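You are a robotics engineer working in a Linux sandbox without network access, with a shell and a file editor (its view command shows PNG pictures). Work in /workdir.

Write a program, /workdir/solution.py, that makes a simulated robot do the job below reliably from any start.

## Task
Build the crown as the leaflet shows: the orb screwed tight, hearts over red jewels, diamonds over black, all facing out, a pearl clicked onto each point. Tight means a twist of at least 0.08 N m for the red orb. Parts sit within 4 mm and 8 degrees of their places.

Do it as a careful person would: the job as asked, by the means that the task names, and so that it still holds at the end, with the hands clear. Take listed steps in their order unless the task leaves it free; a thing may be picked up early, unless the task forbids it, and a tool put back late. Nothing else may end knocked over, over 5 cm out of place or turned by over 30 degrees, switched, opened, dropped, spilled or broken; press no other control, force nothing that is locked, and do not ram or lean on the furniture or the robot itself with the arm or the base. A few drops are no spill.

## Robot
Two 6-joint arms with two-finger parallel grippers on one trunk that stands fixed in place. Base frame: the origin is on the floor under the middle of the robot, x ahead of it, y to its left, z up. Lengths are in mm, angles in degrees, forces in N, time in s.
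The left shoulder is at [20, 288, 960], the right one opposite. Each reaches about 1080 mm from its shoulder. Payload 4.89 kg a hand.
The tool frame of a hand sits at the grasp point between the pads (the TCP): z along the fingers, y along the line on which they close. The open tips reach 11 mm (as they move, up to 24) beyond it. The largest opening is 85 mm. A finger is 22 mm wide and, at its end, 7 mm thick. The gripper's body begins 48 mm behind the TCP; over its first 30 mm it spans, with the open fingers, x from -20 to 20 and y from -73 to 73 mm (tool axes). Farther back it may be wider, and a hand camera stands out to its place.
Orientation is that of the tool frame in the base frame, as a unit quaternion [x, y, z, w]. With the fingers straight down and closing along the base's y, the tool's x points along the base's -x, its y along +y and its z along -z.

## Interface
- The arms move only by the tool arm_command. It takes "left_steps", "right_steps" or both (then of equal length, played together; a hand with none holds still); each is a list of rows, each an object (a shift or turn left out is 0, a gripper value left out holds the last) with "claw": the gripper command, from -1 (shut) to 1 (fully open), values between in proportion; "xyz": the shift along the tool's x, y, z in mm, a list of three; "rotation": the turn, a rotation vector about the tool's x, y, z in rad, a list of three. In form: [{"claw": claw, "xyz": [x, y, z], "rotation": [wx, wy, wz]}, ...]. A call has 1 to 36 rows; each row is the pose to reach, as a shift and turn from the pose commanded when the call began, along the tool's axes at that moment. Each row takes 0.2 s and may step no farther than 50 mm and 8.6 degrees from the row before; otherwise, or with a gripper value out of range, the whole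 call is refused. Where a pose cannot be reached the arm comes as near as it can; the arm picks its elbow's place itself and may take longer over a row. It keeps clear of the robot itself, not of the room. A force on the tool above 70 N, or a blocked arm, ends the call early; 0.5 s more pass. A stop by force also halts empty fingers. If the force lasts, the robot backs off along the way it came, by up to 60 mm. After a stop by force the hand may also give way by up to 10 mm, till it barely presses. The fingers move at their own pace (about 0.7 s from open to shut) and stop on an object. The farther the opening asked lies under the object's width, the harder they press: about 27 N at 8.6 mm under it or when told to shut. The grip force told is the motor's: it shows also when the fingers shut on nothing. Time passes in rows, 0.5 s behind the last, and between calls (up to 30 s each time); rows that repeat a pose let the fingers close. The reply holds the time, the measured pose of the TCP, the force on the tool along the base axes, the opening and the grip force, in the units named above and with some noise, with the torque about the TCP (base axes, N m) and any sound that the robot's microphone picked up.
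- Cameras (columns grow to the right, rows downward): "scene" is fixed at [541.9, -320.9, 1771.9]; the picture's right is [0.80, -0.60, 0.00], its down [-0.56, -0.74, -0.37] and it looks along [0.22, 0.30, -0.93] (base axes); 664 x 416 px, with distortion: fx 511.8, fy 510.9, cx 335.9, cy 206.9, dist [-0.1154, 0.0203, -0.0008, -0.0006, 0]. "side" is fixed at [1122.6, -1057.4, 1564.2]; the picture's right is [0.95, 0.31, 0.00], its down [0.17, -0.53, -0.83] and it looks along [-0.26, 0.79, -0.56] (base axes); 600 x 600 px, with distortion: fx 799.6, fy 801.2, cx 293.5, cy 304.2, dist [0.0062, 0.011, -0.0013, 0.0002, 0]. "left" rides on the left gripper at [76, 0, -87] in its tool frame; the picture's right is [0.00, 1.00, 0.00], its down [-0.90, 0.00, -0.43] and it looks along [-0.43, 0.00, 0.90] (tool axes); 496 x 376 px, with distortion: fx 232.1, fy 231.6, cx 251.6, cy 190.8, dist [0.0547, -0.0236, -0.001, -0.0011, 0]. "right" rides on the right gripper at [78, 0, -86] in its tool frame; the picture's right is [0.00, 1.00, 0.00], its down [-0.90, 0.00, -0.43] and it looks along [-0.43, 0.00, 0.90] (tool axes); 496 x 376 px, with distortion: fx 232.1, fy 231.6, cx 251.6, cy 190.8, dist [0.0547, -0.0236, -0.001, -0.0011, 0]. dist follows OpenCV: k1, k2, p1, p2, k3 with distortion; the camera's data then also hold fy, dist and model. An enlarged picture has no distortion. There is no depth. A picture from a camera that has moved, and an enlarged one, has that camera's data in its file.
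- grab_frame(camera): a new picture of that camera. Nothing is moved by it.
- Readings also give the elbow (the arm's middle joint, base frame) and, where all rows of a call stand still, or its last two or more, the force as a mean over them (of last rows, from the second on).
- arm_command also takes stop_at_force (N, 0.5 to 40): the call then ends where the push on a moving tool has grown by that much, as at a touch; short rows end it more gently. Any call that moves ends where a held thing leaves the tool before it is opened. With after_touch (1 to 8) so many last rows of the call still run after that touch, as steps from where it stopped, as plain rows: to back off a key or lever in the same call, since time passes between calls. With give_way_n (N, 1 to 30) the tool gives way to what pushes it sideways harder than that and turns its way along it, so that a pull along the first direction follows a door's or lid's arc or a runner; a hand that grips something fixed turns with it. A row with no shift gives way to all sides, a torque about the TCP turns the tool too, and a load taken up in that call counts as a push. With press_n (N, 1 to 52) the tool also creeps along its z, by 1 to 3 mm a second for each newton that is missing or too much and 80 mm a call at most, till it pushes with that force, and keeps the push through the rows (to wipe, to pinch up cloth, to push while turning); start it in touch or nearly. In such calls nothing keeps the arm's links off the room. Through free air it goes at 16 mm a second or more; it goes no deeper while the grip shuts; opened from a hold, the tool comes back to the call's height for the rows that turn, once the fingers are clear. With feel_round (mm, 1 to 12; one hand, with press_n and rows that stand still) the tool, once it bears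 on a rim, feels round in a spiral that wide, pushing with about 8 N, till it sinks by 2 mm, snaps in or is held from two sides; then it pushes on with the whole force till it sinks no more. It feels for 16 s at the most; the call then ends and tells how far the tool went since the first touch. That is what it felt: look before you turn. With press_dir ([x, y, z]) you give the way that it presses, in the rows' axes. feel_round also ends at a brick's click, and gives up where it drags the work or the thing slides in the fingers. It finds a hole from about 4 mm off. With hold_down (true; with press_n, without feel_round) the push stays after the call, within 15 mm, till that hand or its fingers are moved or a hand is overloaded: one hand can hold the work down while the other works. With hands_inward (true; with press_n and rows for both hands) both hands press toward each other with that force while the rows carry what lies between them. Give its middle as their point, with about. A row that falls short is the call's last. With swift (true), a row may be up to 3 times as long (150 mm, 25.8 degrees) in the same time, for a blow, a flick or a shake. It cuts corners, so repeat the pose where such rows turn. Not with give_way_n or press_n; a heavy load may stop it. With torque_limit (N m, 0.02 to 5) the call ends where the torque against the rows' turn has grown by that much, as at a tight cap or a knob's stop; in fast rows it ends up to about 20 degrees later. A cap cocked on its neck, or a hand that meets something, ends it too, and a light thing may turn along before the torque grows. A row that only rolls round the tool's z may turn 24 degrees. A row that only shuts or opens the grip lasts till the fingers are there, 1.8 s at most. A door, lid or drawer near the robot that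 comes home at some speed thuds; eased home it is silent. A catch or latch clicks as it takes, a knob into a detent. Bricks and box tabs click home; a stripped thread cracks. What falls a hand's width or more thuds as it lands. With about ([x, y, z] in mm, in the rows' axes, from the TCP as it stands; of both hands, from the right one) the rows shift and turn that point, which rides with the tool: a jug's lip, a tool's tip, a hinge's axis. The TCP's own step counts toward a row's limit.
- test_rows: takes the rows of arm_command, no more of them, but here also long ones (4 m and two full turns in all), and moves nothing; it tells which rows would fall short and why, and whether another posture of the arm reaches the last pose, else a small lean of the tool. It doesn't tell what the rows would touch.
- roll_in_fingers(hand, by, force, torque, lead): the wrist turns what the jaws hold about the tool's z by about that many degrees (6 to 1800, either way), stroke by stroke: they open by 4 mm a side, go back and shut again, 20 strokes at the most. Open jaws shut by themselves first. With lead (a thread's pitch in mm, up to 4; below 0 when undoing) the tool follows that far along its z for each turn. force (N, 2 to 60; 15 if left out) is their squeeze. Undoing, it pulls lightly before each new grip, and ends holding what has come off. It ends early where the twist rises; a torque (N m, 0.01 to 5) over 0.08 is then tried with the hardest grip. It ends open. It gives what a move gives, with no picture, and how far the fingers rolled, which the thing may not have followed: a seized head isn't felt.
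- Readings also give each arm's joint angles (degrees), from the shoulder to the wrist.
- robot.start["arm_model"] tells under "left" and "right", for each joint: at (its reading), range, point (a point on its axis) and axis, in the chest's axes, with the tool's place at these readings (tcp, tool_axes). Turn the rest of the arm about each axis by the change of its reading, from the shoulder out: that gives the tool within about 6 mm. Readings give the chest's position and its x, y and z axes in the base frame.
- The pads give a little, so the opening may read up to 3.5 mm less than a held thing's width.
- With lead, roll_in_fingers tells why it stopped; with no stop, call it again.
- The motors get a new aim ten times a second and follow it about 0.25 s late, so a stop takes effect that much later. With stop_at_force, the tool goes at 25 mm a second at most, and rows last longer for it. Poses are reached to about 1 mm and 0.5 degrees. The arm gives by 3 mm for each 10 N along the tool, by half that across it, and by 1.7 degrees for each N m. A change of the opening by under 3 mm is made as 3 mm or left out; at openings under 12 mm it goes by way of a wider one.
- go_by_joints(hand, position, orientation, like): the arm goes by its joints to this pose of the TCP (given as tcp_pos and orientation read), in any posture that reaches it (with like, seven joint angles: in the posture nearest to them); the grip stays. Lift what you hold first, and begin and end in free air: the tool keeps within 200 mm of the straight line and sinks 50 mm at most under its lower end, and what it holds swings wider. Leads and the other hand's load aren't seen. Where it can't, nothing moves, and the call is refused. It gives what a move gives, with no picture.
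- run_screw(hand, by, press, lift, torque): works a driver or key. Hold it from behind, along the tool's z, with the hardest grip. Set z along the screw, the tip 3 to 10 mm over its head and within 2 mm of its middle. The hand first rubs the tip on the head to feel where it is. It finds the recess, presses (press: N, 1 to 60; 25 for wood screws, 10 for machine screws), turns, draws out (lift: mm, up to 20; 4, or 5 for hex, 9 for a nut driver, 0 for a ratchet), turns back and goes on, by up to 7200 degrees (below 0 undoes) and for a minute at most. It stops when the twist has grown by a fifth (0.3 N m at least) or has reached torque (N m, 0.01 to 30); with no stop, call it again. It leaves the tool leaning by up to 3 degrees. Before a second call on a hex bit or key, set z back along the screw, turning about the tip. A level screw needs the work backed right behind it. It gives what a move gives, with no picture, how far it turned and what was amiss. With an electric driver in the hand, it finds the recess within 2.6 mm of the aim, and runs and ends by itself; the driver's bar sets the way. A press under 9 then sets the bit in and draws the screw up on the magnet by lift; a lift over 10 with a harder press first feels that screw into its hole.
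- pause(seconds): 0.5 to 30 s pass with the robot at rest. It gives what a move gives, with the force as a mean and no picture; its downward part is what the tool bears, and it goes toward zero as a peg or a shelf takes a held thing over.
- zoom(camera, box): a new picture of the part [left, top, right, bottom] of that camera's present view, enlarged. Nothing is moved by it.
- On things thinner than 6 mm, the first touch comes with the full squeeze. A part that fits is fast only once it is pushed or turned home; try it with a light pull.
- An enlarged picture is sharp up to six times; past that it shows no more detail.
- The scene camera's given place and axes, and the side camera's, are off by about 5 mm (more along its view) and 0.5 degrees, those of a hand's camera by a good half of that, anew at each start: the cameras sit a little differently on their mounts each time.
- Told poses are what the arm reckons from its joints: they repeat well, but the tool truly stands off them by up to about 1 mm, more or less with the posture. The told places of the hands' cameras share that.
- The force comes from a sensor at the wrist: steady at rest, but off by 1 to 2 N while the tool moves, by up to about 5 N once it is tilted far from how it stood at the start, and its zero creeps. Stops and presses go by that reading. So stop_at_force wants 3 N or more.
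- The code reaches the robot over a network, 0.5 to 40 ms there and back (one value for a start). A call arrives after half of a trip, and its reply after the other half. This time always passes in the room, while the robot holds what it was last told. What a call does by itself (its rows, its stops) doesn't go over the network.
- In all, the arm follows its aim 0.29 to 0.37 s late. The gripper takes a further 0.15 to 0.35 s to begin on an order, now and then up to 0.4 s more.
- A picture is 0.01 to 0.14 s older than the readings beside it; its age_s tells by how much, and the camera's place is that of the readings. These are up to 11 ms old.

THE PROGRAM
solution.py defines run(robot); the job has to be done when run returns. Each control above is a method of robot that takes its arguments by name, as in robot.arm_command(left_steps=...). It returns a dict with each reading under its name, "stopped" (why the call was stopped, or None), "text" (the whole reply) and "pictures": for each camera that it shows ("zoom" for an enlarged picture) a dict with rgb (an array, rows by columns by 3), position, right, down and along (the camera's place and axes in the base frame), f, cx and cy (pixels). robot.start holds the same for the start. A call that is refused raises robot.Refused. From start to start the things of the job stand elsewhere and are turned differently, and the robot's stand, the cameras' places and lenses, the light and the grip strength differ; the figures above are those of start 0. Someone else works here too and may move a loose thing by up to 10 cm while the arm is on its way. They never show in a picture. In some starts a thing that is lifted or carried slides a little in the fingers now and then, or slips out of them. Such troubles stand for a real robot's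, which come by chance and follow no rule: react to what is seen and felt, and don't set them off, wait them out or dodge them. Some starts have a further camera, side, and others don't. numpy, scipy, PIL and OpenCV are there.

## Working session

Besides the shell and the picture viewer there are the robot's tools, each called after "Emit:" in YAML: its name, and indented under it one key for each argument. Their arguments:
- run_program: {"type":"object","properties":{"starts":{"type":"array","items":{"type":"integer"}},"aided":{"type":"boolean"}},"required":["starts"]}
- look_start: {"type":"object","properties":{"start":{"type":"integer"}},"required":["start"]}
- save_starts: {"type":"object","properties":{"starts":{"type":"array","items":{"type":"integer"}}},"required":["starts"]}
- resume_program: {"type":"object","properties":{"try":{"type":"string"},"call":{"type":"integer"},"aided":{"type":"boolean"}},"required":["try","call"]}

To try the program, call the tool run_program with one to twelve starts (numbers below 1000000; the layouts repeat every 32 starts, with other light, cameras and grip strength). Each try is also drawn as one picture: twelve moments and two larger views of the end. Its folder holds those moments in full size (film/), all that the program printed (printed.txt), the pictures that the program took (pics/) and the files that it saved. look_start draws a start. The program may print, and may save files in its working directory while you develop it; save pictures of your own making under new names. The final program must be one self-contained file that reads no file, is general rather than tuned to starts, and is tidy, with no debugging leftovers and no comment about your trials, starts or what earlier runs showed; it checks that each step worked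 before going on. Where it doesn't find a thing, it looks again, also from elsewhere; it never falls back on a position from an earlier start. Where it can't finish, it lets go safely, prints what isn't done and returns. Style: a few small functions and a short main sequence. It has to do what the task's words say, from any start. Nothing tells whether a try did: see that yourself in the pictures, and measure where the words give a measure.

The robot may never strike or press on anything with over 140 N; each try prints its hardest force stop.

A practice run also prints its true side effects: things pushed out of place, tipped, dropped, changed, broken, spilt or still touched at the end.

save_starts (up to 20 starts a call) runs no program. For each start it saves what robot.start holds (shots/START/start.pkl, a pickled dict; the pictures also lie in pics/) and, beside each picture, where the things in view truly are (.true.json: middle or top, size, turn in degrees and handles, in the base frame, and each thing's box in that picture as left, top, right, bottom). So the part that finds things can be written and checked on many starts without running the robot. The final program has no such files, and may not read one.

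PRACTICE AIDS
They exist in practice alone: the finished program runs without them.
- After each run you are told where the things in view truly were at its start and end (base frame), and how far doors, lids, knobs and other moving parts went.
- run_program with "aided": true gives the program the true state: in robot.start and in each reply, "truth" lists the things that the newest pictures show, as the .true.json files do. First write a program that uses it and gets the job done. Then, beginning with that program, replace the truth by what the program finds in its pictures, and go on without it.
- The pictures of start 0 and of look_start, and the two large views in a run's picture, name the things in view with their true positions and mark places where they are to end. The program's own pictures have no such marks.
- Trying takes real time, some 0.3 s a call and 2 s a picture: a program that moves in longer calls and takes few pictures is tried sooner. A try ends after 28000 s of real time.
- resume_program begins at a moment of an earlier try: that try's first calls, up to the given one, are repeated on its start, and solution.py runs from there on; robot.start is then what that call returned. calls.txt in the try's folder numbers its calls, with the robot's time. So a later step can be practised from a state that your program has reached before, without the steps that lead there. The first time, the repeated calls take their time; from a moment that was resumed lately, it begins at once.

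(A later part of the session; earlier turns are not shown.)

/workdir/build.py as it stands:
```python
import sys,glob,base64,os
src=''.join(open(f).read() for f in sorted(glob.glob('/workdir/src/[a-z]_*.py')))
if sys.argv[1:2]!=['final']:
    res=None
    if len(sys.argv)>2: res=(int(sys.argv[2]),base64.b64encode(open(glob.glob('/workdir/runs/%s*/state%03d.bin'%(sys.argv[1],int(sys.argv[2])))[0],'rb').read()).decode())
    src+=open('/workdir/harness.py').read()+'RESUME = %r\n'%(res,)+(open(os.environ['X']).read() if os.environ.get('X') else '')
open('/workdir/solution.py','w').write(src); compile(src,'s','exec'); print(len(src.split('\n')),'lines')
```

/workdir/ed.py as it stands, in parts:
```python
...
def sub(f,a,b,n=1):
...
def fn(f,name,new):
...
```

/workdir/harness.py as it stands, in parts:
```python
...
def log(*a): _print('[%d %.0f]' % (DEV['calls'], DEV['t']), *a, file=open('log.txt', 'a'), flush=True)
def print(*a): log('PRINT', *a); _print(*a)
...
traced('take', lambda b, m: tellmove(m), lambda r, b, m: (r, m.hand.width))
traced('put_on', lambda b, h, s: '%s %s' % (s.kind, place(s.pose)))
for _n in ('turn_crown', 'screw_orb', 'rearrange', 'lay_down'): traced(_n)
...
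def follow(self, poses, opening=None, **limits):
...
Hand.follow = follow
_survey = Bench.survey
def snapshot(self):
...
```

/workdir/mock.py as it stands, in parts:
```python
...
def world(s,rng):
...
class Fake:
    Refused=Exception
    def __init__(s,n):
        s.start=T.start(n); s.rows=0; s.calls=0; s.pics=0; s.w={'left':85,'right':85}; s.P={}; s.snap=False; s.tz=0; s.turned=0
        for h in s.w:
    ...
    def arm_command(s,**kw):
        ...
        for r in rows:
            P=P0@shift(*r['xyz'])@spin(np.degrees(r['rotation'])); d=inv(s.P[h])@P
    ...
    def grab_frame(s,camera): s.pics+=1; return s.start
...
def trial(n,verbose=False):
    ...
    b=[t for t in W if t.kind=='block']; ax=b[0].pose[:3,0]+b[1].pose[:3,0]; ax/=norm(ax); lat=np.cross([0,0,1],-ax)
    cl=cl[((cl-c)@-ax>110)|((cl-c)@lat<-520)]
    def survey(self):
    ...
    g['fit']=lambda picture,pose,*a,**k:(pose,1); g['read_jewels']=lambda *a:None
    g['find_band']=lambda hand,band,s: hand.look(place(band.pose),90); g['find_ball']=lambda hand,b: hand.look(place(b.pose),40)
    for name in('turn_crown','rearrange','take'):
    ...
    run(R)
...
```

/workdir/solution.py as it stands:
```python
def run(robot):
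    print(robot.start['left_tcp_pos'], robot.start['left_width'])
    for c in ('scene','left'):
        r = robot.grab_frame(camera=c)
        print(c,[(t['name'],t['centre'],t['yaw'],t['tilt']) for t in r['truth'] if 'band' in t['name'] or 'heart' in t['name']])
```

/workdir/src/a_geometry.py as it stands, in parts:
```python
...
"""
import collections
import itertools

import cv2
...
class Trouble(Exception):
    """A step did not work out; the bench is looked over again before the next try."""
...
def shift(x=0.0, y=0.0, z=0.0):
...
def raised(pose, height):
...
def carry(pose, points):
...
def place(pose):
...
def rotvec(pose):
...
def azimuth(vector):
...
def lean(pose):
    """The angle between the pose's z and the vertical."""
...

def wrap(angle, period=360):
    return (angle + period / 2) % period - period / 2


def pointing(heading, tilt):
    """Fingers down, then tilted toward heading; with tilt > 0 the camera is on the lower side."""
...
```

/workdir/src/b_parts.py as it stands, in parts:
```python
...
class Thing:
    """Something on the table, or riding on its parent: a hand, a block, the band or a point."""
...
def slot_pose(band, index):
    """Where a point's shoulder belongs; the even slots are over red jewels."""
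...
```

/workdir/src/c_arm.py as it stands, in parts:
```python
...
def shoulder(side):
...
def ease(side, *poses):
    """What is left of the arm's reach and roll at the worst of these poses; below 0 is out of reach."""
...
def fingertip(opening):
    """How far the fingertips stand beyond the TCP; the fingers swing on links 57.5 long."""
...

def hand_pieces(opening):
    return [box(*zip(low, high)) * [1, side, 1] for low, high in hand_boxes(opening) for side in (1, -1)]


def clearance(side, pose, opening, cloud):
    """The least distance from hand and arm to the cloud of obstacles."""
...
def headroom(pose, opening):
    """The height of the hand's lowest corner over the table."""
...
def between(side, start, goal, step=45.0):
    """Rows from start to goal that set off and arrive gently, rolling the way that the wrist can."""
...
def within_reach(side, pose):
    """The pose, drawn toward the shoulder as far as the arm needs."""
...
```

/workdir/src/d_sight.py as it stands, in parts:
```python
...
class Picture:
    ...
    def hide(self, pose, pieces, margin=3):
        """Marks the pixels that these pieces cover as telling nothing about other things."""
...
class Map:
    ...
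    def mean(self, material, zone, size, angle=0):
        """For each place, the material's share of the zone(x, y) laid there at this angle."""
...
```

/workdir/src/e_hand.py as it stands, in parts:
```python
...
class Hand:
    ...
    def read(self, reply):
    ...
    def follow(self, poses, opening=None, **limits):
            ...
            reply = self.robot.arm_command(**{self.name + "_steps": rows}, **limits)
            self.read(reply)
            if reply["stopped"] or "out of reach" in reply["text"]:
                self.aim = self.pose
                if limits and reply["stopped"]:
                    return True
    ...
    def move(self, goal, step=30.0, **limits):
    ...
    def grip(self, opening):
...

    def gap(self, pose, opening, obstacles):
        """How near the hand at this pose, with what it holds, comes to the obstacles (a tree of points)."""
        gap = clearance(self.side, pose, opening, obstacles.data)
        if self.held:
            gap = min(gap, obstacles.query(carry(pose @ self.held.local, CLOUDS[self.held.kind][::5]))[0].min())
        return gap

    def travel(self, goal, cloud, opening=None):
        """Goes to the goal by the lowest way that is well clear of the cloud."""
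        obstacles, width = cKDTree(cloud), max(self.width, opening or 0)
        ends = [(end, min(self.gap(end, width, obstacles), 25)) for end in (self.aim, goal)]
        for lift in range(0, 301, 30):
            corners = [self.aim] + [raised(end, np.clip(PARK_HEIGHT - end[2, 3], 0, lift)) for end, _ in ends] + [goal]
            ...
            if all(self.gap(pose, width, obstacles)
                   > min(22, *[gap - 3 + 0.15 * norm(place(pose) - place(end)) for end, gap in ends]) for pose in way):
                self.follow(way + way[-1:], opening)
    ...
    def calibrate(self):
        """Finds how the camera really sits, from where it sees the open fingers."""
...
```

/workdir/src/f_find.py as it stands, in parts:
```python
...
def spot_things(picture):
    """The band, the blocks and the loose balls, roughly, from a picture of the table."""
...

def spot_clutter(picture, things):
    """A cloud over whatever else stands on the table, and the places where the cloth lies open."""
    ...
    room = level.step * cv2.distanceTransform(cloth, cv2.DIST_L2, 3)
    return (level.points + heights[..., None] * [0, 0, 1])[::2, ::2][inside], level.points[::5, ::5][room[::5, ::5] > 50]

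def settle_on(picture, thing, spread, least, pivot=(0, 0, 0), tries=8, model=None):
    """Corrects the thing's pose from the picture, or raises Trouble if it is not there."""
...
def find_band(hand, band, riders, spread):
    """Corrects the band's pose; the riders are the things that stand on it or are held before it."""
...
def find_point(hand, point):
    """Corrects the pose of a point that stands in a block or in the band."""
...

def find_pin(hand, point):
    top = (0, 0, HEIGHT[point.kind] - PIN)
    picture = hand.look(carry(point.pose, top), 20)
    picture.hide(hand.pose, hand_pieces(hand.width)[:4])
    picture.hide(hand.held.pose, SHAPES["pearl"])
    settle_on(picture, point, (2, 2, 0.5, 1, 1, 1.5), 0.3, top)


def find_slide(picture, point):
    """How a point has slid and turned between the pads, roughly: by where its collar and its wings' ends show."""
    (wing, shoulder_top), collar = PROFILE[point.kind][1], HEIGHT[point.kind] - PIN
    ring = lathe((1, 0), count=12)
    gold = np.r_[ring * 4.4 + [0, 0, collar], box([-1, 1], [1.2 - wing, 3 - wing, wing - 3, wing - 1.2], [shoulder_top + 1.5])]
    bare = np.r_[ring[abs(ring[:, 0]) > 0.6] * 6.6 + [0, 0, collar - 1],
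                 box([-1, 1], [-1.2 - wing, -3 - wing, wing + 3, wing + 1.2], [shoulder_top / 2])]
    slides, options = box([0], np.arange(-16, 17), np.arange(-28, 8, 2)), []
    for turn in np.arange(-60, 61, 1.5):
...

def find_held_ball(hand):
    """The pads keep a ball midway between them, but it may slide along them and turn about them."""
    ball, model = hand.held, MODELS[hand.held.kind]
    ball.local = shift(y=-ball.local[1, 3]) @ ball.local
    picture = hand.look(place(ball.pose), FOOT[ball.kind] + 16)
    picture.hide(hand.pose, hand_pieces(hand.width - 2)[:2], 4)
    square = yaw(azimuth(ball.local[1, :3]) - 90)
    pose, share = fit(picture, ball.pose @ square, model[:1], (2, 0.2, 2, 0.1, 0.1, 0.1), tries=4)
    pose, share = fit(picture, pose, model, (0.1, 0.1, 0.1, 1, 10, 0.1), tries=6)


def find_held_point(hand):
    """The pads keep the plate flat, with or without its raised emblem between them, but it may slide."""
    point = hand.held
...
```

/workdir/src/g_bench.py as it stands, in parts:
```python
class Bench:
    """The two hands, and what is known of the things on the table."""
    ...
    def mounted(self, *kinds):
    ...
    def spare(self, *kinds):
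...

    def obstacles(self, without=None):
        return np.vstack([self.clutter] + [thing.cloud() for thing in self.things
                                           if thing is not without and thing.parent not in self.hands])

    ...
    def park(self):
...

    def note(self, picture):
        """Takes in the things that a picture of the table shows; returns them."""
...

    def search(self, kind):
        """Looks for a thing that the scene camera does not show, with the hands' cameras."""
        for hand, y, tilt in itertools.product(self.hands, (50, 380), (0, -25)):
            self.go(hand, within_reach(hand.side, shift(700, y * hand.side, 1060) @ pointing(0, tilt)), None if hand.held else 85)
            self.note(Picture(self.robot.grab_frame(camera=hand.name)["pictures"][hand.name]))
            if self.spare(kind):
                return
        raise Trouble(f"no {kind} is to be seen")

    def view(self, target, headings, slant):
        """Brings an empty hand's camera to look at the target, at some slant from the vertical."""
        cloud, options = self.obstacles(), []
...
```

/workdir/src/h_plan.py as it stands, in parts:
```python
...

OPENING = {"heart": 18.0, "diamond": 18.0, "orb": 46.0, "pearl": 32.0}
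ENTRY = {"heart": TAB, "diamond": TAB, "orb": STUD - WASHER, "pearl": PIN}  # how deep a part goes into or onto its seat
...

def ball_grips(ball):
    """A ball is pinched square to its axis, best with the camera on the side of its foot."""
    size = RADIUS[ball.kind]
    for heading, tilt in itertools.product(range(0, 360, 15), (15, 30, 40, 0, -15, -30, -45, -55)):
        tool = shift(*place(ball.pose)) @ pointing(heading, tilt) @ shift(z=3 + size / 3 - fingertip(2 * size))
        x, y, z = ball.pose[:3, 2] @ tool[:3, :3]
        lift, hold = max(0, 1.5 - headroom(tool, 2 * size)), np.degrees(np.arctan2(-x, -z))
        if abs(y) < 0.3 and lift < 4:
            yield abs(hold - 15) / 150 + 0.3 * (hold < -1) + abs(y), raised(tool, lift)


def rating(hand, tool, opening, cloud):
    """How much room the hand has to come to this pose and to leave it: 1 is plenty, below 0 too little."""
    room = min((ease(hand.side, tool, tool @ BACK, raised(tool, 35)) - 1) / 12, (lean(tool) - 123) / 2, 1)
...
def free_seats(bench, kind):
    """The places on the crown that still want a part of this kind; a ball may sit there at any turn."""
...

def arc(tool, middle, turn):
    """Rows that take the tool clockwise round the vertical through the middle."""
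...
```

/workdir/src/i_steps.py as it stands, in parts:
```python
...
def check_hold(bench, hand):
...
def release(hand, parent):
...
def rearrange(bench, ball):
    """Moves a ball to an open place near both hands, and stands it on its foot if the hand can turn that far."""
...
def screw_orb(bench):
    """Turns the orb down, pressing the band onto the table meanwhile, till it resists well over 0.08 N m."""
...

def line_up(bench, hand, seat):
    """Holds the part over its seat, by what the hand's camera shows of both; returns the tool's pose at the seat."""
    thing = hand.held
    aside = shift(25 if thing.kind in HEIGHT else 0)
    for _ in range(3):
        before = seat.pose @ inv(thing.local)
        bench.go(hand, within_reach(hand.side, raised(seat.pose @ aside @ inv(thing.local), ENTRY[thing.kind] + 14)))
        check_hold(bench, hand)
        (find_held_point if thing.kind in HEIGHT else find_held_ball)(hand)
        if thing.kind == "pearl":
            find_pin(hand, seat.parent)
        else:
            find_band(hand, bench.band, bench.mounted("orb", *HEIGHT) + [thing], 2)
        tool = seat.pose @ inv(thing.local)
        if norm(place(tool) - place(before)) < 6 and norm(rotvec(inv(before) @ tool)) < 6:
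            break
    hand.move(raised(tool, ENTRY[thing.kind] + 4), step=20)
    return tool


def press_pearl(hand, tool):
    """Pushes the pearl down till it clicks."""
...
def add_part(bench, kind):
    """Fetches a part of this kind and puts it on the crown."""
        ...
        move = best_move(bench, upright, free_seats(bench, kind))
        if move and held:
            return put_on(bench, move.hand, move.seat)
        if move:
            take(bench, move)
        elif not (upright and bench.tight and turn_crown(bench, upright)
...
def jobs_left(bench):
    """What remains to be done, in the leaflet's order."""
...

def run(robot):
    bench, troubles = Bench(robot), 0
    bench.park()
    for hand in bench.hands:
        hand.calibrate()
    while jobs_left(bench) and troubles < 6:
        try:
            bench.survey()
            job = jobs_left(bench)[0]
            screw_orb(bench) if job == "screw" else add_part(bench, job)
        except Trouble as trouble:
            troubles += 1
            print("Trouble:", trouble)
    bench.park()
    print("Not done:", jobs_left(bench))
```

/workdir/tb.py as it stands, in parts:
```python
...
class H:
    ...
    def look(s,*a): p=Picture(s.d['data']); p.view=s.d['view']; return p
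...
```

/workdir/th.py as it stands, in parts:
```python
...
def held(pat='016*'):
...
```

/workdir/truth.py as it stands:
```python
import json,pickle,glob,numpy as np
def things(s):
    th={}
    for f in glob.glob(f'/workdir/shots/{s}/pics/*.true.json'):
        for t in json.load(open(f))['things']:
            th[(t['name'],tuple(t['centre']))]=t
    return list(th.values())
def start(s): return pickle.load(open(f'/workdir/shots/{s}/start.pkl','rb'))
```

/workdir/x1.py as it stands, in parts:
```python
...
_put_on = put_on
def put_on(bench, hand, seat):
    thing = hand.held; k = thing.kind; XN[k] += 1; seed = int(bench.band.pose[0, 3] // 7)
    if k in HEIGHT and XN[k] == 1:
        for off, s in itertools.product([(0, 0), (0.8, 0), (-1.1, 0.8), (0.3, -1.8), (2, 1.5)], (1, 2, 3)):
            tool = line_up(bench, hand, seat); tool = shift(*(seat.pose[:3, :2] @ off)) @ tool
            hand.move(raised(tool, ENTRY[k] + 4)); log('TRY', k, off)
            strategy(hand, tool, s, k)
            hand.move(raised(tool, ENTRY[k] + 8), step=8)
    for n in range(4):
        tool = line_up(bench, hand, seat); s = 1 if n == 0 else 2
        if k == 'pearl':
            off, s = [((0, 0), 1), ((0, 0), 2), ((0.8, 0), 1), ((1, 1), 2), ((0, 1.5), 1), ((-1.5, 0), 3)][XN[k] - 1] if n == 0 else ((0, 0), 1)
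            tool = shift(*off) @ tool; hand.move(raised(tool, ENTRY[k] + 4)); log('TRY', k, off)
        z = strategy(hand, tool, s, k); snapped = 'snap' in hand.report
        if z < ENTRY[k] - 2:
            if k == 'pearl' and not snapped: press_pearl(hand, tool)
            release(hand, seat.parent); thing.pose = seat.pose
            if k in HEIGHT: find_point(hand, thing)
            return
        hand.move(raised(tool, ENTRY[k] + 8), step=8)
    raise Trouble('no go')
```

```bash
cd /workdir; export OMP_NUM_THREADS=1; cat > /tmp/e.py <<'EOF'
from ed import *
# wall
sub('f','''def spot_clutter(picture, things):''','''def walls(table):
    """A cloud along the far edges of the table, where a wall may stand."""
    corners = cv2.boxPoints(cv2.minAreaRect(table[:, :2].astype(np.float32)))
    cloud = []
    for a, b in zip(corners, np.roll(corners, 1, axis=0)):
        if abs(azimuth((a + b) / 2 - corners.mean(0))) < 72:
            cloud += [[*spot, TABLE + height] for spot in np.linspace(1.5 * a - 0.5 * b, 1.5 * b - 0.5 * a, 60)
                      for height in range(0, 750, 50) if norm(spot) < 1300]
    return np.reshape(cloud, (-1, 3))


def spot_clutter(picture, things):''')
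sub('f','''    return (level.points + heights[..., None] * [0, 0, 1])[::2, ::2][inside], level.points[::5, ::5][room[::5, ::5] > 50]''',
'''    clutter = (level.points + heights[..., None] * [0, 0, 1])[::2, ::2][inside]
    return np.r_[clutter, walls(level.points[table > 0])], level.points[::5, ::5][room[::5, ::5] > 50]''')
# sag
fn('e','gap','''
    def gap(self, pose, opening, obstacles):
        """How near the hand at this pose comes to the obstacles (a tree of points), with its load, were that to slide down."""
        gap = clearance(self.side, pose, opening, obstacles.data)
        if self.held:
            load = carry(pose @ self.held.local, CLOUDS[self.held.kind][::5])
            sag = 55 if self.held.kind in HEIGHT else 0
            gap = min(gap, obstacles.query(np.vstack([load - [0, 0, part * sag] for part in (0, 0.33, 0.67, 1)]))[0].min())
        return gap
''')
sub('e','''    def gap(''','''    def feel(self, force):
        """Pushes straight down, feeling round in a small spiral till the held part finds its hole."""
        self.read(self.robot.arm_command(**{self.name + "_steps": [{}, {}]}, press_n=force, feel_round=3,
                                         press_dir=(-self.aim[2, :3]).tolist()))
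        self.aim = self.pose

    def gap(''')
sub('e','''            self.read(reply)
            if reply["stopped"] or "out of reach" in reply["text"]:
                self.aim = self.pose
                if limits and reply["stopped"]:''','''            self.read(reply)
            if reply["stopped"] or "out of reach" in reply["text"]:
                self.aim = self.pose
                if limits and reply["stopped"] and "left the tool" not in reply["stopped"]:''')
fn('f','find_held_ball','''
def find_held_ball(hand):
    """The pads keep a ball midway between them, but it may slide along them and turn about them."""
    ball, model = hand.held, MODELS[hand.held.kind]
    ball.local = shift(y=-ball.local[1, 3]) @ ball.local
    picture = hand.look(place(ball.pose), FOOT[ball.kind] + 16)
    picture.hide(hand.pose, hand_pieces(hand.width - 2)[:2], 4)
    square = yaw(azimuth(ball.local[1, :3]) - 90)
    pose = fit(picture, ball.pose @ square, model[:1], (2.5, 0.2, 2.5, 0.1, 0.1, 0.1), tries=6)[0]
    pose = fit(picture, pose, model, (0.1, 0.1, 0.1, 1, 12, 0.1), tries=8)[0] @ inv(square)
    if differs(pose, ball.pose, 2.5, 7):
        ball.pose = pose
''')
sub('a','''def wrap(''','''def differs(pose, other, distance, angle):
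    return norm(place(pose) - place(other)) > distance or norm(rotvec(inv(other) @ pose)) > angle


def wrap(''')
sub('f','np.arange(-28, 8, 2)','np.arange(-44, 12, 2)')
fn('f','find_pin','''
def find_pin(hand, point):
    """Corrects the pose of a mounted point, and with it the band's, from over its pin."""
    top = (0, 0, HEIGHT[point.kind] - PIN)
    before, band = carry(point.pose, top), point.parent
    picture = hand.look(before, 24)
    picture.hide(hand.pose, hand_pieces(hand.width)[:4])
    picture.hide(hand.held.pose, SHAPES["pearl"])
    seen = Thing(point.kind, point.pose)
    band.seen = False
    settle_on(picture, seen, (3, 3, 0.5, 1, 1, 1.5), 0.3, top, 12)
    band.pose = shift(*(carry(seen.pose, top) - before)[:2]) @ band.pose
    band.seen = True
''')
fn('i','line_up','''
def line_up(bench, hand, seat):
    """Holds the part over its seat, by what the hand's camera shows of both; returns the tool's pose at the seat.

    Returns None if part or seat is so far from where it was thought to be that the move must be planned anew.
    """
    thing = hand.held
    planned, aside = seat.pose @ inv(thing.local), shift(25 if thing.kind in HEIGHT else 0)
    bench.go(hand, within_reach(hand.side, raised(seat.pose @ aside @ inv(thing.local), ENTRY[thing.kind] + 14)))
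    check_hold(bench, hand)
    (find_held_point if thing.kind in HEIGHT else find_held_ball)(hand)
    if thing.kind == "pearl":
        find_pin(hand, seat.parent)
    else:
        find_band(hand, bench.band, bench.mounted("orb", *HEIGHT) + [thing], 2)
    tool = seat.pose @ inv(thing.local)
    if differs(tool, planned, 7, 6):
        return None
    hand.move(raised(tool, ENTRY[thing.kind] + 4), step=20)
    return tool
''')
fn('i','press_pearl','''
def click(hand, tool):
    """Pushes a pearl that sits on its pin down till it clicks, with a new grip if the fingers slide off it."""
    for _ in range(3):
        idle = hand.force[2]
        for depth in range(7, 26, 3):
            hand.follow([raised(tool, -depth)] * 2)
            if "snap" in hand.report:
                hand.move(raised(hand.pose, 1), step=6)
                return True
            if hand.force[2] - idle > 30 or hand.pose[2, 3] < tool[2, 3] - 10:
                break
        hand.move(raised(hand.pose, 1), step=6)
        hand.grip(OPENING["pearl"])
        hand.move(tool, step=6)
        hand.grip(0)
    return False
''')
fn('i','put_on','''
def put_on(bench, hand, seat):
    """Lowers the held part into or onto its seat, and lets go once it is home; tells whether it is."""
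    thing, tool = hand.held, line_up(bench, hand, seat)
    if tool is None:
        return False
    stalled = tool[2, 3] + {"orb": 7, "pearl": 3}.get(thing.kind, 4)
    hand.move(raised(tool, -2), step=3, stop_at_force=12)
    if hand.pose[2, 3] > stalled:
        hand.feel(9)
    clicked = "snap" in hand.report
    check_hold(bench, hand)
    home = hand.pose[2, 3] < stalled
    if home and thing.kind in HEIGHT:
        find_held_point(hand)
        home = not differs(thing.pose, seat.pose, 9, 8)
    if not home:
        hand.move(raised(hand.pose, ENTRY[thing.kind] + 8), step=8)
        return False
    if thing.kind == "pearl" and not clicked:
        clicked = click(hand, shift(*(place(hand.pose) - place(tool))[:2]) @ tool)
    release(hand, seat.parent)
    thing.pose = seat.pose
    if thing.kind in HEIGHT:
        find_point(hand, thing)
    elif thing.kind == "pearl" and not clicked:
        print("A pearl sits on its pin, but no click was heard.")
    return True
''')
sub('i','''        if move and held:
            return put_on(bench, move.hand, move.seat)
        if move:''','''        if move and held:
            if put_on(bench, move.hand, move.seat):
                return
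        elif move:''')
fn('g','search','''
    def search(self, kind):
        """Looks for a thing that the scene camera does not show, with the hands' cameras."""
        for x, y in ((800, 0), (750, 250), (750, -250), (550, 0), (950, -150)):
            with contextlib.suppress(Trouble):
                hand = self.view(np.array([x, y, TABLE + 80]), range(-60, 61, 20), 10)
                self.note(Picture(self.robot.grab_frame(camera=hand.name)["pictures"][hand.name]))
            if self.spare(kind):
                return
        raise Trouble(f"no {kind} is to be seen")
''')
sub('a','import collections\n','import collections\nimport contextlib\n')
fn('i','run','''
def run(robot):
    bench, troubles, skipped = Bench(robot), 0, []
    bench.park()
    for hand in bench.hands:
        hand.calibrate()
    while jobs := [job for job in jobs_left(bench) if job not in skipped]:
        job = jobs[0]
        try:
            bench.survey()
            screw_orb(bench) if job == "screw" else add_part(bench, job)
            troubles = 0
        except (Trouble, robot.Refused) as trouble:
            troubles += 1
            print("Trouble:", trouble)
            bench.recover()
            if troubles > 2 or "is to be seen" in str(trouble):
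                if job in ("orb", "screw") or any(hand.held for hand in bench.hands):
                    break
                skipped.append(job)
                troubles = 0
    with contextlib.suppress(Trouble):
        bench.park()
    print("Not done:", jobs_left(bench))
''')
sub('g','''    def note(''','''    def recover(self):
        """After a mishap: lifts the hands straight up, and forgets a load that is gone."""
        for hand in self.hands:
            if hand.held and hand.width < 2:
                self.things.remove(hand.held)
                hand.held = None
            with contextlib.suppress(Trouble, self.robot.Refused):
                hand.move(within_reach(hand.side, raised(hand.aim, np.clip(1000 - hand.aim[2, 3], 0, 120))), step=15)

    def note(''')
EOF
python3 /tmp/e.py
sed -i "s/g\['find_band'\]=lambda hand,band,s:/g['find_held_point']=lambda hand:0; g['find_band']=lambda hand,band,r,s:/" mock.py
python3 - <<'EOF'
import re
s=open('/workdir/mock.py').read()
s=s.replace("Refused=Exception","Refused=ZeroDivisionError")
s=s.replace("cl=cl[((cl-c)@-ax>110)|((cl-c)@lat<-520)]","cl=cl[((cl-c)@-ax>110)|((cl-c)@lat<-520)|(cl[:,2]>1010)]")
open('/workdir/mock.py','w').write(s)
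EOF
(timeout 560 python3 mock.py $(seq 0 2 31) > m0.txt 2>&1 &) ; timeout 560 python3 mock.py $(seq 1 2 31) > m1.txt 2>&1; sleep 5; sort -n m0.txt m1.txt | cut -c1-330
```

```text
0 R or30 ol14 hl30 hr30 T hl30 dl15 dr15 T dr15 pl15 pl15 pr15 pr15 pr15 pr30 Trouble: there is no free way for the right hand Not done: [] | sim 703 pics 64 cpu 18
1 R ol30 ol15 hl30 hr30 hl30 dr15 dr15 dl15 pl15 pr15 pr15 pr15 pl15 pl15 Not done: [] | sim 619 pics 59 cpu 13
2 R or30 ol14 hl30 hr30 T hl30 dr15 dl15 T dr15 pr15 pr15 pr14 pl15 pl30 T R Trouble: no pearl can be brought to the crown T R Trouble: no pearl can be brought to the crown T R Trouble: no pearl can be brought to the crown Not done: ['pearl'] | sim 640 pics 62 cpu 36
3 R or29 or15 hl30 hr29 hl30 dr14 dr14 dr24 pl15 pr15 pl15 pr15 pl15 pl15 Not done: [] | sim 616 pics 59 cpu 16
4 R or40 ol15 hl30 hl30 T hr30 dr15 dl15 T dr15 pl15 pr15 pl15 pr15 pr15 pl40 Not done: [] | sim 661 pics 63 cpu 14
5 R or45 or15 hl30 hl30 hr39 dl15 dr15 dr19 pl15 pr15 pr15 pl15 pr15 pr30 Not done: [] | sim 614 pics 59 cpu 19
6 R Trouble: no orb can be brought to the crown R Trouble: no orb can be brought to the crown R Trouble: no orb can be brought to the crown Not done: ['orb', 'screw', 'heart', 'heart', 'heart', 'diamond', 'diamond', 'diamond', 'pearl', 'pearl', 'pearl', 'pearl', 'pearl', 'pearl'] | sim 50 pics 6 cpu 6
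7 R ol54 ol14 hl30 hr29 T hl30 dr14 dr14 dl15 pl15 pr15 pl15 pr15 pl30 pl40 Not done: [] | sim 648 pics 61 cpu 12
8 R or29 or14 hl30 hl30 T hr30 dl15 dl15 T dr15 pl15 pl15 pr15 pr15 pl15 pr30 Not done: [] | sim 650 pics 63 cpu 19
9 R ol54 ol15 hl30 T hl30 T hl50 dl15 dr19 T dl15 pr15 pl15 pl15 pl15 pl15 pr54 Not done: [] | sim 691 pics 65 cpu 18
10 R or29 or14 hl29 hl29 T hr30 dr15 dl14 dl24 pl15 pr15 pl15 pl15 pr15 pr30 Not done: [] | sim 635 pics 61 cpu 14
11 R or45 ol15 hr30 hr30 hr30 dl15 dr15 dr15 pr15 pr15 pl15 pr15 pr30 pr30 Not done: [] | sim 614 pics 59 cpu 15
12 R ol30 or15 hl30 hl30 hl49 dl15 dr15 dr15 pl15 pl15 pr15 pr15 pr15 pl15 Not done: [] | sim 634 pics 59 cpu 14
13 R or54 ol15 hl30 hr30 T hl30 dr15 dl15 dr19 pl15 pr15 pl15 pr15 pl15 pr30 Not done: [] | sim 670 pics 61 cpu 22
14 R ol45 or14 hr29 hl29 T hr49 dr14 dr19 T dl14 pr15 pl15 pl15 pr15 pl40 pr40 Not done: [] | sim 660 pics 63 cpu 16
15 R or30 or14 hl30 hr30 T hl40 dr15 dr19 T T dl20 pr15 pl15 pr15 pr15 pl15 pr30 Not done: [] | sim 723 pics 65 cpu 29
16 R or45 or15 hl30 hr30 T hl39 dr15 dr15 dl15 pr15 pl15 pl15 pr15 pr15 pl30 Not done: [] | sim 635 pics 61 cpu 16
17 R ol30 or15 hl30 hr29 T hl30 dr14 dl15 dr24 pr15 pl15 pr15 pl15 pl30 pr30 Not done: [] | sim 685 pics 61 cpu 24
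18 R or0 R or54 or15 hl30 hl30 hr30 dr15 dl15 dr19 pl15 pl15 pr15 pr15 pl15 pr15 Not done: [] | sim 634 pics 60 cpu 16
19 R or54 ol15 hl30 hl30 T hr29 dr14 dl15 dl19 pr15 pl15 pr15 pl15 pl15 pr30 Not done: [] | sim 664 pics 61 cpu 13
20 R or29 ol14 hl30 hr30 T hl30 dr15 dr15 dl15 pr15 pr15 pl15 pr15 pl30 pl45 Trouble: there is no free way for the left hand Not done: [] | sim 664 pics 62 cpu 14
21 R or29 or15 hl29 hl29 T hl49 dr15 dl14 T dl15 pl15 pl15 pr15 pr15 pl15 pr30 Not done: [] | sim 666 pics 63 cpu 17
22 R or0 R or45 or15 hl30 hr30 T hl30 dr15 dl15 T dr15 pr15 pl15 pr15 pl15 pl15 T R Trouble: no pearl can be brought to the crown T R Trouble: no pearl can be brought to the crown T R Trouble: no pearl can be brought to the crown Not done: ['pearl'] | sim 671 pics 63 cpu 59
23 R ol45 ol14 hl30 hl30 T hr29 dr14 dl24 T dr14 pl15 pl15 pr15 pl15 pr30 pl30 Not done: [] | sim 713 pics 63 cpu 20
24 R or54 or15 hl30 hr29 T hl30 dr14 dr14 T dl15 pl15 pl15 pr15 pl15 pr15 pr15 Not done: [] | sim 648 pics 63 cpu 17
25 R or29 ol15 hl29 hr29 T hl29 dr14 dr14 dl14 pr15 pl15 pr15 pr15 pl0 pl29 Trouble: there is no free way for the left hand Not done: [] | sim 663 pics 62 cpu 17
26 R ol29 ol15 hl30 hl30 T hr30 dl15 dr19 T dr15 pl15 pl15 pr15 pr15 pl15 pr30 Not done: [] | sim 682 pics 63 cpu 19
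27 R or54 or15 hl30 hl30 T hr30 dl15 dr19 T dr15 pl15 pr15 pr15 pr15 pr15 pl15 Not done: [] | sim 668 pics 63 cpu 17
28 R or14 R or54 or14 hl40 hr30 T hl40 dr15 dr20 dl20 pr15 pr15 pr15 pl30 pr30 pr30 Not done: [] | sim 697 pics 62 cpu 24
29 R ol54 or15 hl30 hl30 T hr30 dr15 dr15 dr15 pr15 pl15 pr15 pl15 pr15 pr15 Not done: [] | sim 649 pics 61 cpu 22
31 R or54 or15 hl30 hl30 hl29 dr14 T dl15 T dr14 pl15 pl15 pr15 pl15 pl15 pl15 Not done: [] | sim 675 pics 63 cpu 26
```

```bash
cd /workdir; export OMP_NUM_THREADS=1; cat > tg.py <<'EOF'
from mock import *
import mock
def setup(n):
    R=Fake(n); W=world(n,None); pic=Picture(R.start['pictures']['scene']); F=spot_things(pic); cl,sp=spot_clutter(pic,F)
    c=[place(t.pose) for t in W if t.kind=='band'][0]; err=c-[place(t.pose) for t in F if t.kind=='band'][0]; cl=cl+err; sp=sp+err
    b=[t for t in W if t.kind=='block']; ax=b[0].pose[:3,0]+b[1].pose[:3,0]; ax/=norm(ax); lat=np.cross([0,0,1],-ax)
    cl=cl[((cl-c)@-ax>110)|((cl-c)@lat<-520)|(cl[:,2]>1010)]
    B=Bench(R); B.things=W; B.band=[t for t in W if t.kind=='band'][0]; B.clutter=cl; B.open_places=sp; return B
if __name__=='__main__':
  for n in range(32):
    B=setup(n)
    for ball in B.spare('orb','pearl'):
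        keep=B.things
        if ball.kind=='pearl': B.things=[t for t in keep if t.kind not in HEIGHT and t.kind!='orb']
        cloud=B.obstacles(ball); B.things=keep
        r=[(rating(h,tool,OPENING[ball.kind],cloud),h.name,180-lean(tool),ease(h.side,tool,tool@BACK,raised(tool,35)),clearance(h.side,tool,OPENING[ball.kind],cloud)) for h in B.hands for c,tool in ball_grips(ball)]
        best=max(r)
        if best[0]<0.8: print(n,ball.kind,place(ball.pose),ball.pose[:3,2],np.array(best[:1]+best[2:]),best[1],'dist',[int(norm((place(ball.pose)-shoulder(s))[:2])) for s in(1,-1)],'band',int(norm((place(ball.pose)-place(B.band.pose))[:2])),'near',int(cKDTree(cloud).query(place(ball.pose))[0]), 'n',sum(x[0]>0 for x in r))
EOF
python3 tg.py
```

```text
2 pearl [1036.    9.  751.] [0. 0. 1.] [-0.01 40.    0.92 21.81] left dist [1059, 1066] band 242 near 42 n 0
6 orb [ 871. -105.  755.] [-0.99  0.    0.13] [-0.   15.    0.95 -2.78] right dist [966, 870] band 135 near 44 n 0
19 orb [ 698.63 -191.05  755.  ] [0.16 0.98 0.13] [ 0.59 40.   48.7   6.76] right dist [883, 678] band 278 near 37 n 49
22 pearl [978.  26. 751.] [0. 0. 1.] [ 0.64 30.    8.68 10.2 ] left dist [998, 1020] band 139 near 49 n 3
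```

```bash
cd /workdir; export OMP_NUM_THREADS=1; cat > /tmp/e.py <<'EOF'
from ed import *
fn('h','ball_grips','''
def ball_grips(ball):
    """A ball is pinched square to its axis, best with the camera on the side of its foot; at a pinch, end to end."""
    size = RADIUS[ball.kind]
    for heading, tilt in itertools.product(range(0, 360, 10), (15, 30, 38, 45, 0, -15, -30, -45, -55)):
        tool = shift(*place(ball.pose)) @ pointing(heading, tilt) @ shift(z=3 + size / 3 - fingertip(2 * size))
        x, y, z = ball.pose[:3, 2] @ tool[:3, :3]
        lift, hold = max(0, 1.5 - headroom(tool, 2 * size)), np.degrees(np.arctan2(-x, -z))
        if abs(y) < 0.3 and lift < 4:
            yield abs(hold - 15) / 150 + 0.3 * (hold < -1) + abs(y), raised(tool, lift)
        elif abs(y) > 0.985 and lift < 4:
            yield 1, raised(tool, lift) @ shift(y=y * (size - FOOT[ball.kind] - 1) / 2)
''')
sub('h','"orb": 46.0','"orb": 48.0')
EOF
python3 /tmp/e.py; cat > tg2.py <<'EOF'
from tg import *
for n in range(32):
    B=setup(n); balls=B.spare('pearl'); B.things=[t for t in B.things if t.kind not in HEIGHT and t.kind!='orb']
    B.things+=[Thing(('heart','diamond')[i%2],slot_pose(B.band.pose,i),B.band) for i in range(6)]+[Thing('orb',raised(B.band.pose,87),B.band)]
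    p0=B.band.pose
    for ball in balls:
        out=[]
        for a in range(0,120,20):
            B.band.pose=p0@yaw(a); cloud=B.obstacles(ball); best=-9
            for h in B.hands:
                for c,tool in ball_grips(ball):
                    if best<1: best=max(best,rating(h,tool,32,cloud))
            out.append(best)
        if min(out)<0.9: print(n,place(ball.pose),np.array(out))
EOF
python3 tg.py; python3 tg2.py
```

```text
2 pearl [1036.    9.  751.] [0. 0. 1.] [ 0.73 45.    9.81 21.44] left dist [1059, 1066] band 242 near 42 n 6
Still running in the background as job /tmp/bash_jobs.1000/bc48df010032 (pid 4151).
```

```bash
sleep 120; cat /tmp/bash_jobs.1000/bc48df010032/stdout; cat /tmp/bash_jobs.1000/bc48df010032/rc; uptime; ps aux --sort=-%cpu | head -4 | cut -c1-150
```

```text
2 pearl [1036.    9.  751.] [0. 0. 1.] [ 0.73 45.    9.81 21.44] left dist [1059, 1066] band 242 near 42 n 6
2 [1036.    9.  751.] [0.73 0.73 0.73 0.73 0.73 0.73]
22 [978.  26. 751.] [-0.02 -0.02 -0.02 -0.02 -0.02 -0.02]
0
 05:19:46 up  4:05,  0 users,  load average: 0.15, 0.66, 0.77
USER       PID %CPU %MEM    VSZ   RSS TTY      STAT START   TIME COMMAND
root      2323  0.3  0.0      0     0 ?        I    02:37   0:29 [kdamond.0]
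root         1  0.2  0.3  65360 13220 ?        S<Ll 01:14   0:40 /process_api --firecracker-init --addr 0.0.0.0:2024 --max-ws-buffer-size 32768 --bloc
```

```bash
cd /workdir; export OMP_NUM_THREADS=1; cat > /tmp/e.py <<'EOF'
from ed import *
sub('c','''def hand_pieces(opening):''','''@functools.cache
def hand_pieces(opening):''')
sub('a','import itertools\n','import functools\nimport itertools\n')
sub('h','''def arc(tool''','''def hemmed_in(bench):
    """A pearl that no hand could reach once all points stand on the band, or None."""
    crown = [seat.cloud() for kind in HEIGHT for seat in free_seats(bench, kind)]
    for pearl in bench.spare("pearl"):
        cloud = np.vstack([bench.obstacles(pearl, *bench.spare(*HEIGHT))] + crown)
        if not any(rating(hand, tool, OPENING["pearl"], cloud) > 0.2 for _, tool in ball_grips(pearl) for hand in bench.hands):
            return pearl
    return None


def arc(tool''')
sub('g','''    def obstacles(self, without=None):
        return np.vstack([self.clutter] + [thing.cloud() for thing in self.things
                                           if thing is not without and''','''    def obstacles(self, *without):
        return np.vstack([self.clutter] + [thing.cloud() for thing in self.things
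                                           if thing not in without and''')
sub('i','''            bench.survey()
''','''            bench.survey()
            if job in ("orb", *HEIGHT) and not troubles and (pearl := hemmed_in(bench)):
                rearrange(bench, pearl)
''')
EOF
python3 /tmp/e.py; cat > tg3.py <<'EOF'
from mock import *
_t=Hand.travel
def travel(self,goal,cloud,opening=None):
    try: return _t(self,goal,cloud,opening)
    except Trouble:
        ob=cKDTree(cloud); w=self.width; g0=self.gap(self.aim,w,ob); print('FAIL',place(self.aim),180-lean(self.aim),g0)
        for lift in (60,150,240):
            corners=[self.aim]+[raised(e,np.clip(PARK_HEIGHT-e[2,3],0,lift)) for e in (self.aim,goal)]+[goal]
            way=[within_reach(self.side,p) for a,b in zip(corners,corners[1:]) for p in between(self.side,a,b)]
            print(lift,[(int(norm(place(p)-place(self.aim))),int(self.gap(p,w,ob))) for p in way[:16]])
        raise
Hand.travel=travel
for n in sys.argv[1:]: trial(int(n))
EOF
(python3 tg3.py 0 20 25 > m0.txt 2>&1 &); python3 tg3.py 2 6 22 > m1.txt 2>&1; sleep 10; cut -c1-260 m0.txt m1.txt
```

```text
0 R or30 ol15 hl30 hr30 T hl30 dl15 dr15 T dr15 pl15 pl15 pr15 pr15 pr15 pr45 Not done: [] | sim 692 pics 63 cpu 24
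FAIL [988.49  20.27 801.54] 45.0 17.42290644040159
60 [(15, 15), (45, 17), (60, 20), (64, 15), (79, 9), (104, 16), (133, 37), (161, 50), (180, 50), (187, 50), (175, 50), (154, 29), (144, 14)]
150 [(10, 15), (37, 15), (75, 23), (112, 46), (139, 50), (150, 50), (154, 50), (167, 50), (189, 50), (215, 50), (240, 50), (257, 50), (264, 50), (255, 50), (230, 50), (199, 50)]
240 [(7, 15), (28, 15), (60, 20), (99, 38), (140, 50), (180, 50), (211, 50), (232, 50), (240, 50), (243, 50), (252, 50), (266, 50), (285, 50), (303, 50), (316, 50), (321, 50)]
20 R or15 R or54 ol15 hl30 hr30 T hl30 dr15 dr15 dl15 pr15 pr15 pl15 pr15 pl30 pl45 Trouble: there is no free way for the left hand Not done: [] | sim 690 pics 63 cpu 23
25 R or45 ol15 hl29 hr29 T hl29 dr14 dr14 dl14 pr15 pl15 pr15 pr15 pl15 pl45 Not done: [] | sim 650 pics 61 cpu 26
2 R or30 ol15 hl30 hr30 T hl30 dr15 dl15 T dr15 pr15 pr15 pr15 pl15 pl30 pl45 Not done: [] | sim 666 pics 63 cpu 22
6 R or0 R or54 or15 hl30 hl30 T hr30 dr15 dl15 T dr15 pl15 pr15 pr15 pl15 pr15 pl30 Not done: [] | sim 695 pics 64 cpu 26
22 R pl30 R or0 R ol54 or15 hl30 hr30 T hl30 dr15 dl15 T dr15 pr15 pl15 pr15 pl15 pl15 pr15 Not done: [] | sim 737 pics 65 cpu 37
```

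```bash
cd /workdir; export OMP_NUM_THREADS=1; cat > /tmp/e.py <<'EOF'
from ed import *
sub('e','''        for lift in range(0, 301, 30):''','''        for (wanted, growth), lift in itertools.product(((22, 0.15), (10, 0.04)), range(0, 301, 30)):''')
sub('e','''> min(22, *[gap - 3 + 0.15 * norm(''','''> min(wanted, *[gap - 3 + growth * norm(''')
sub('/workdir/harness.py',"'%s %s' % (s.kind, place(s.pose)))","'%s %s' % (s.kind, place(s.pose)), lambda r, *a: r)")
sub('/workdir/harness.py',"_survey = Bench.survey","""_feel = Hand.feel
def feel(self, force):
    z = self.pose[2, 3]; _feel(self, force); log('    FEEL dz %.1f' % (self.pose[2, 3] - z), 'F', self.force, 'w', self.width)
Hand.feel = feel
_fs = find_slide
def find_slide(picture, point):
    r = _fs(picture, point)
    if differs(r, np.eye(4), 5, 5): log('    SLIDE', place(r), rotvec(r))
    return r
_survey = Bench.survey""")
EOF
python3 /tmp/e.py; python3 mock.py 20 | cut -c1-200; python3 build.py
```

```text
20 R or15 R or54 ol15 hl30 hr30 T hl30 dr15 dr15 dl15 pr15 pr15 pl15 pr15 pl30 pl45 Not done: [] | sim 673 pics 62 cpu 25
1379 lines
```

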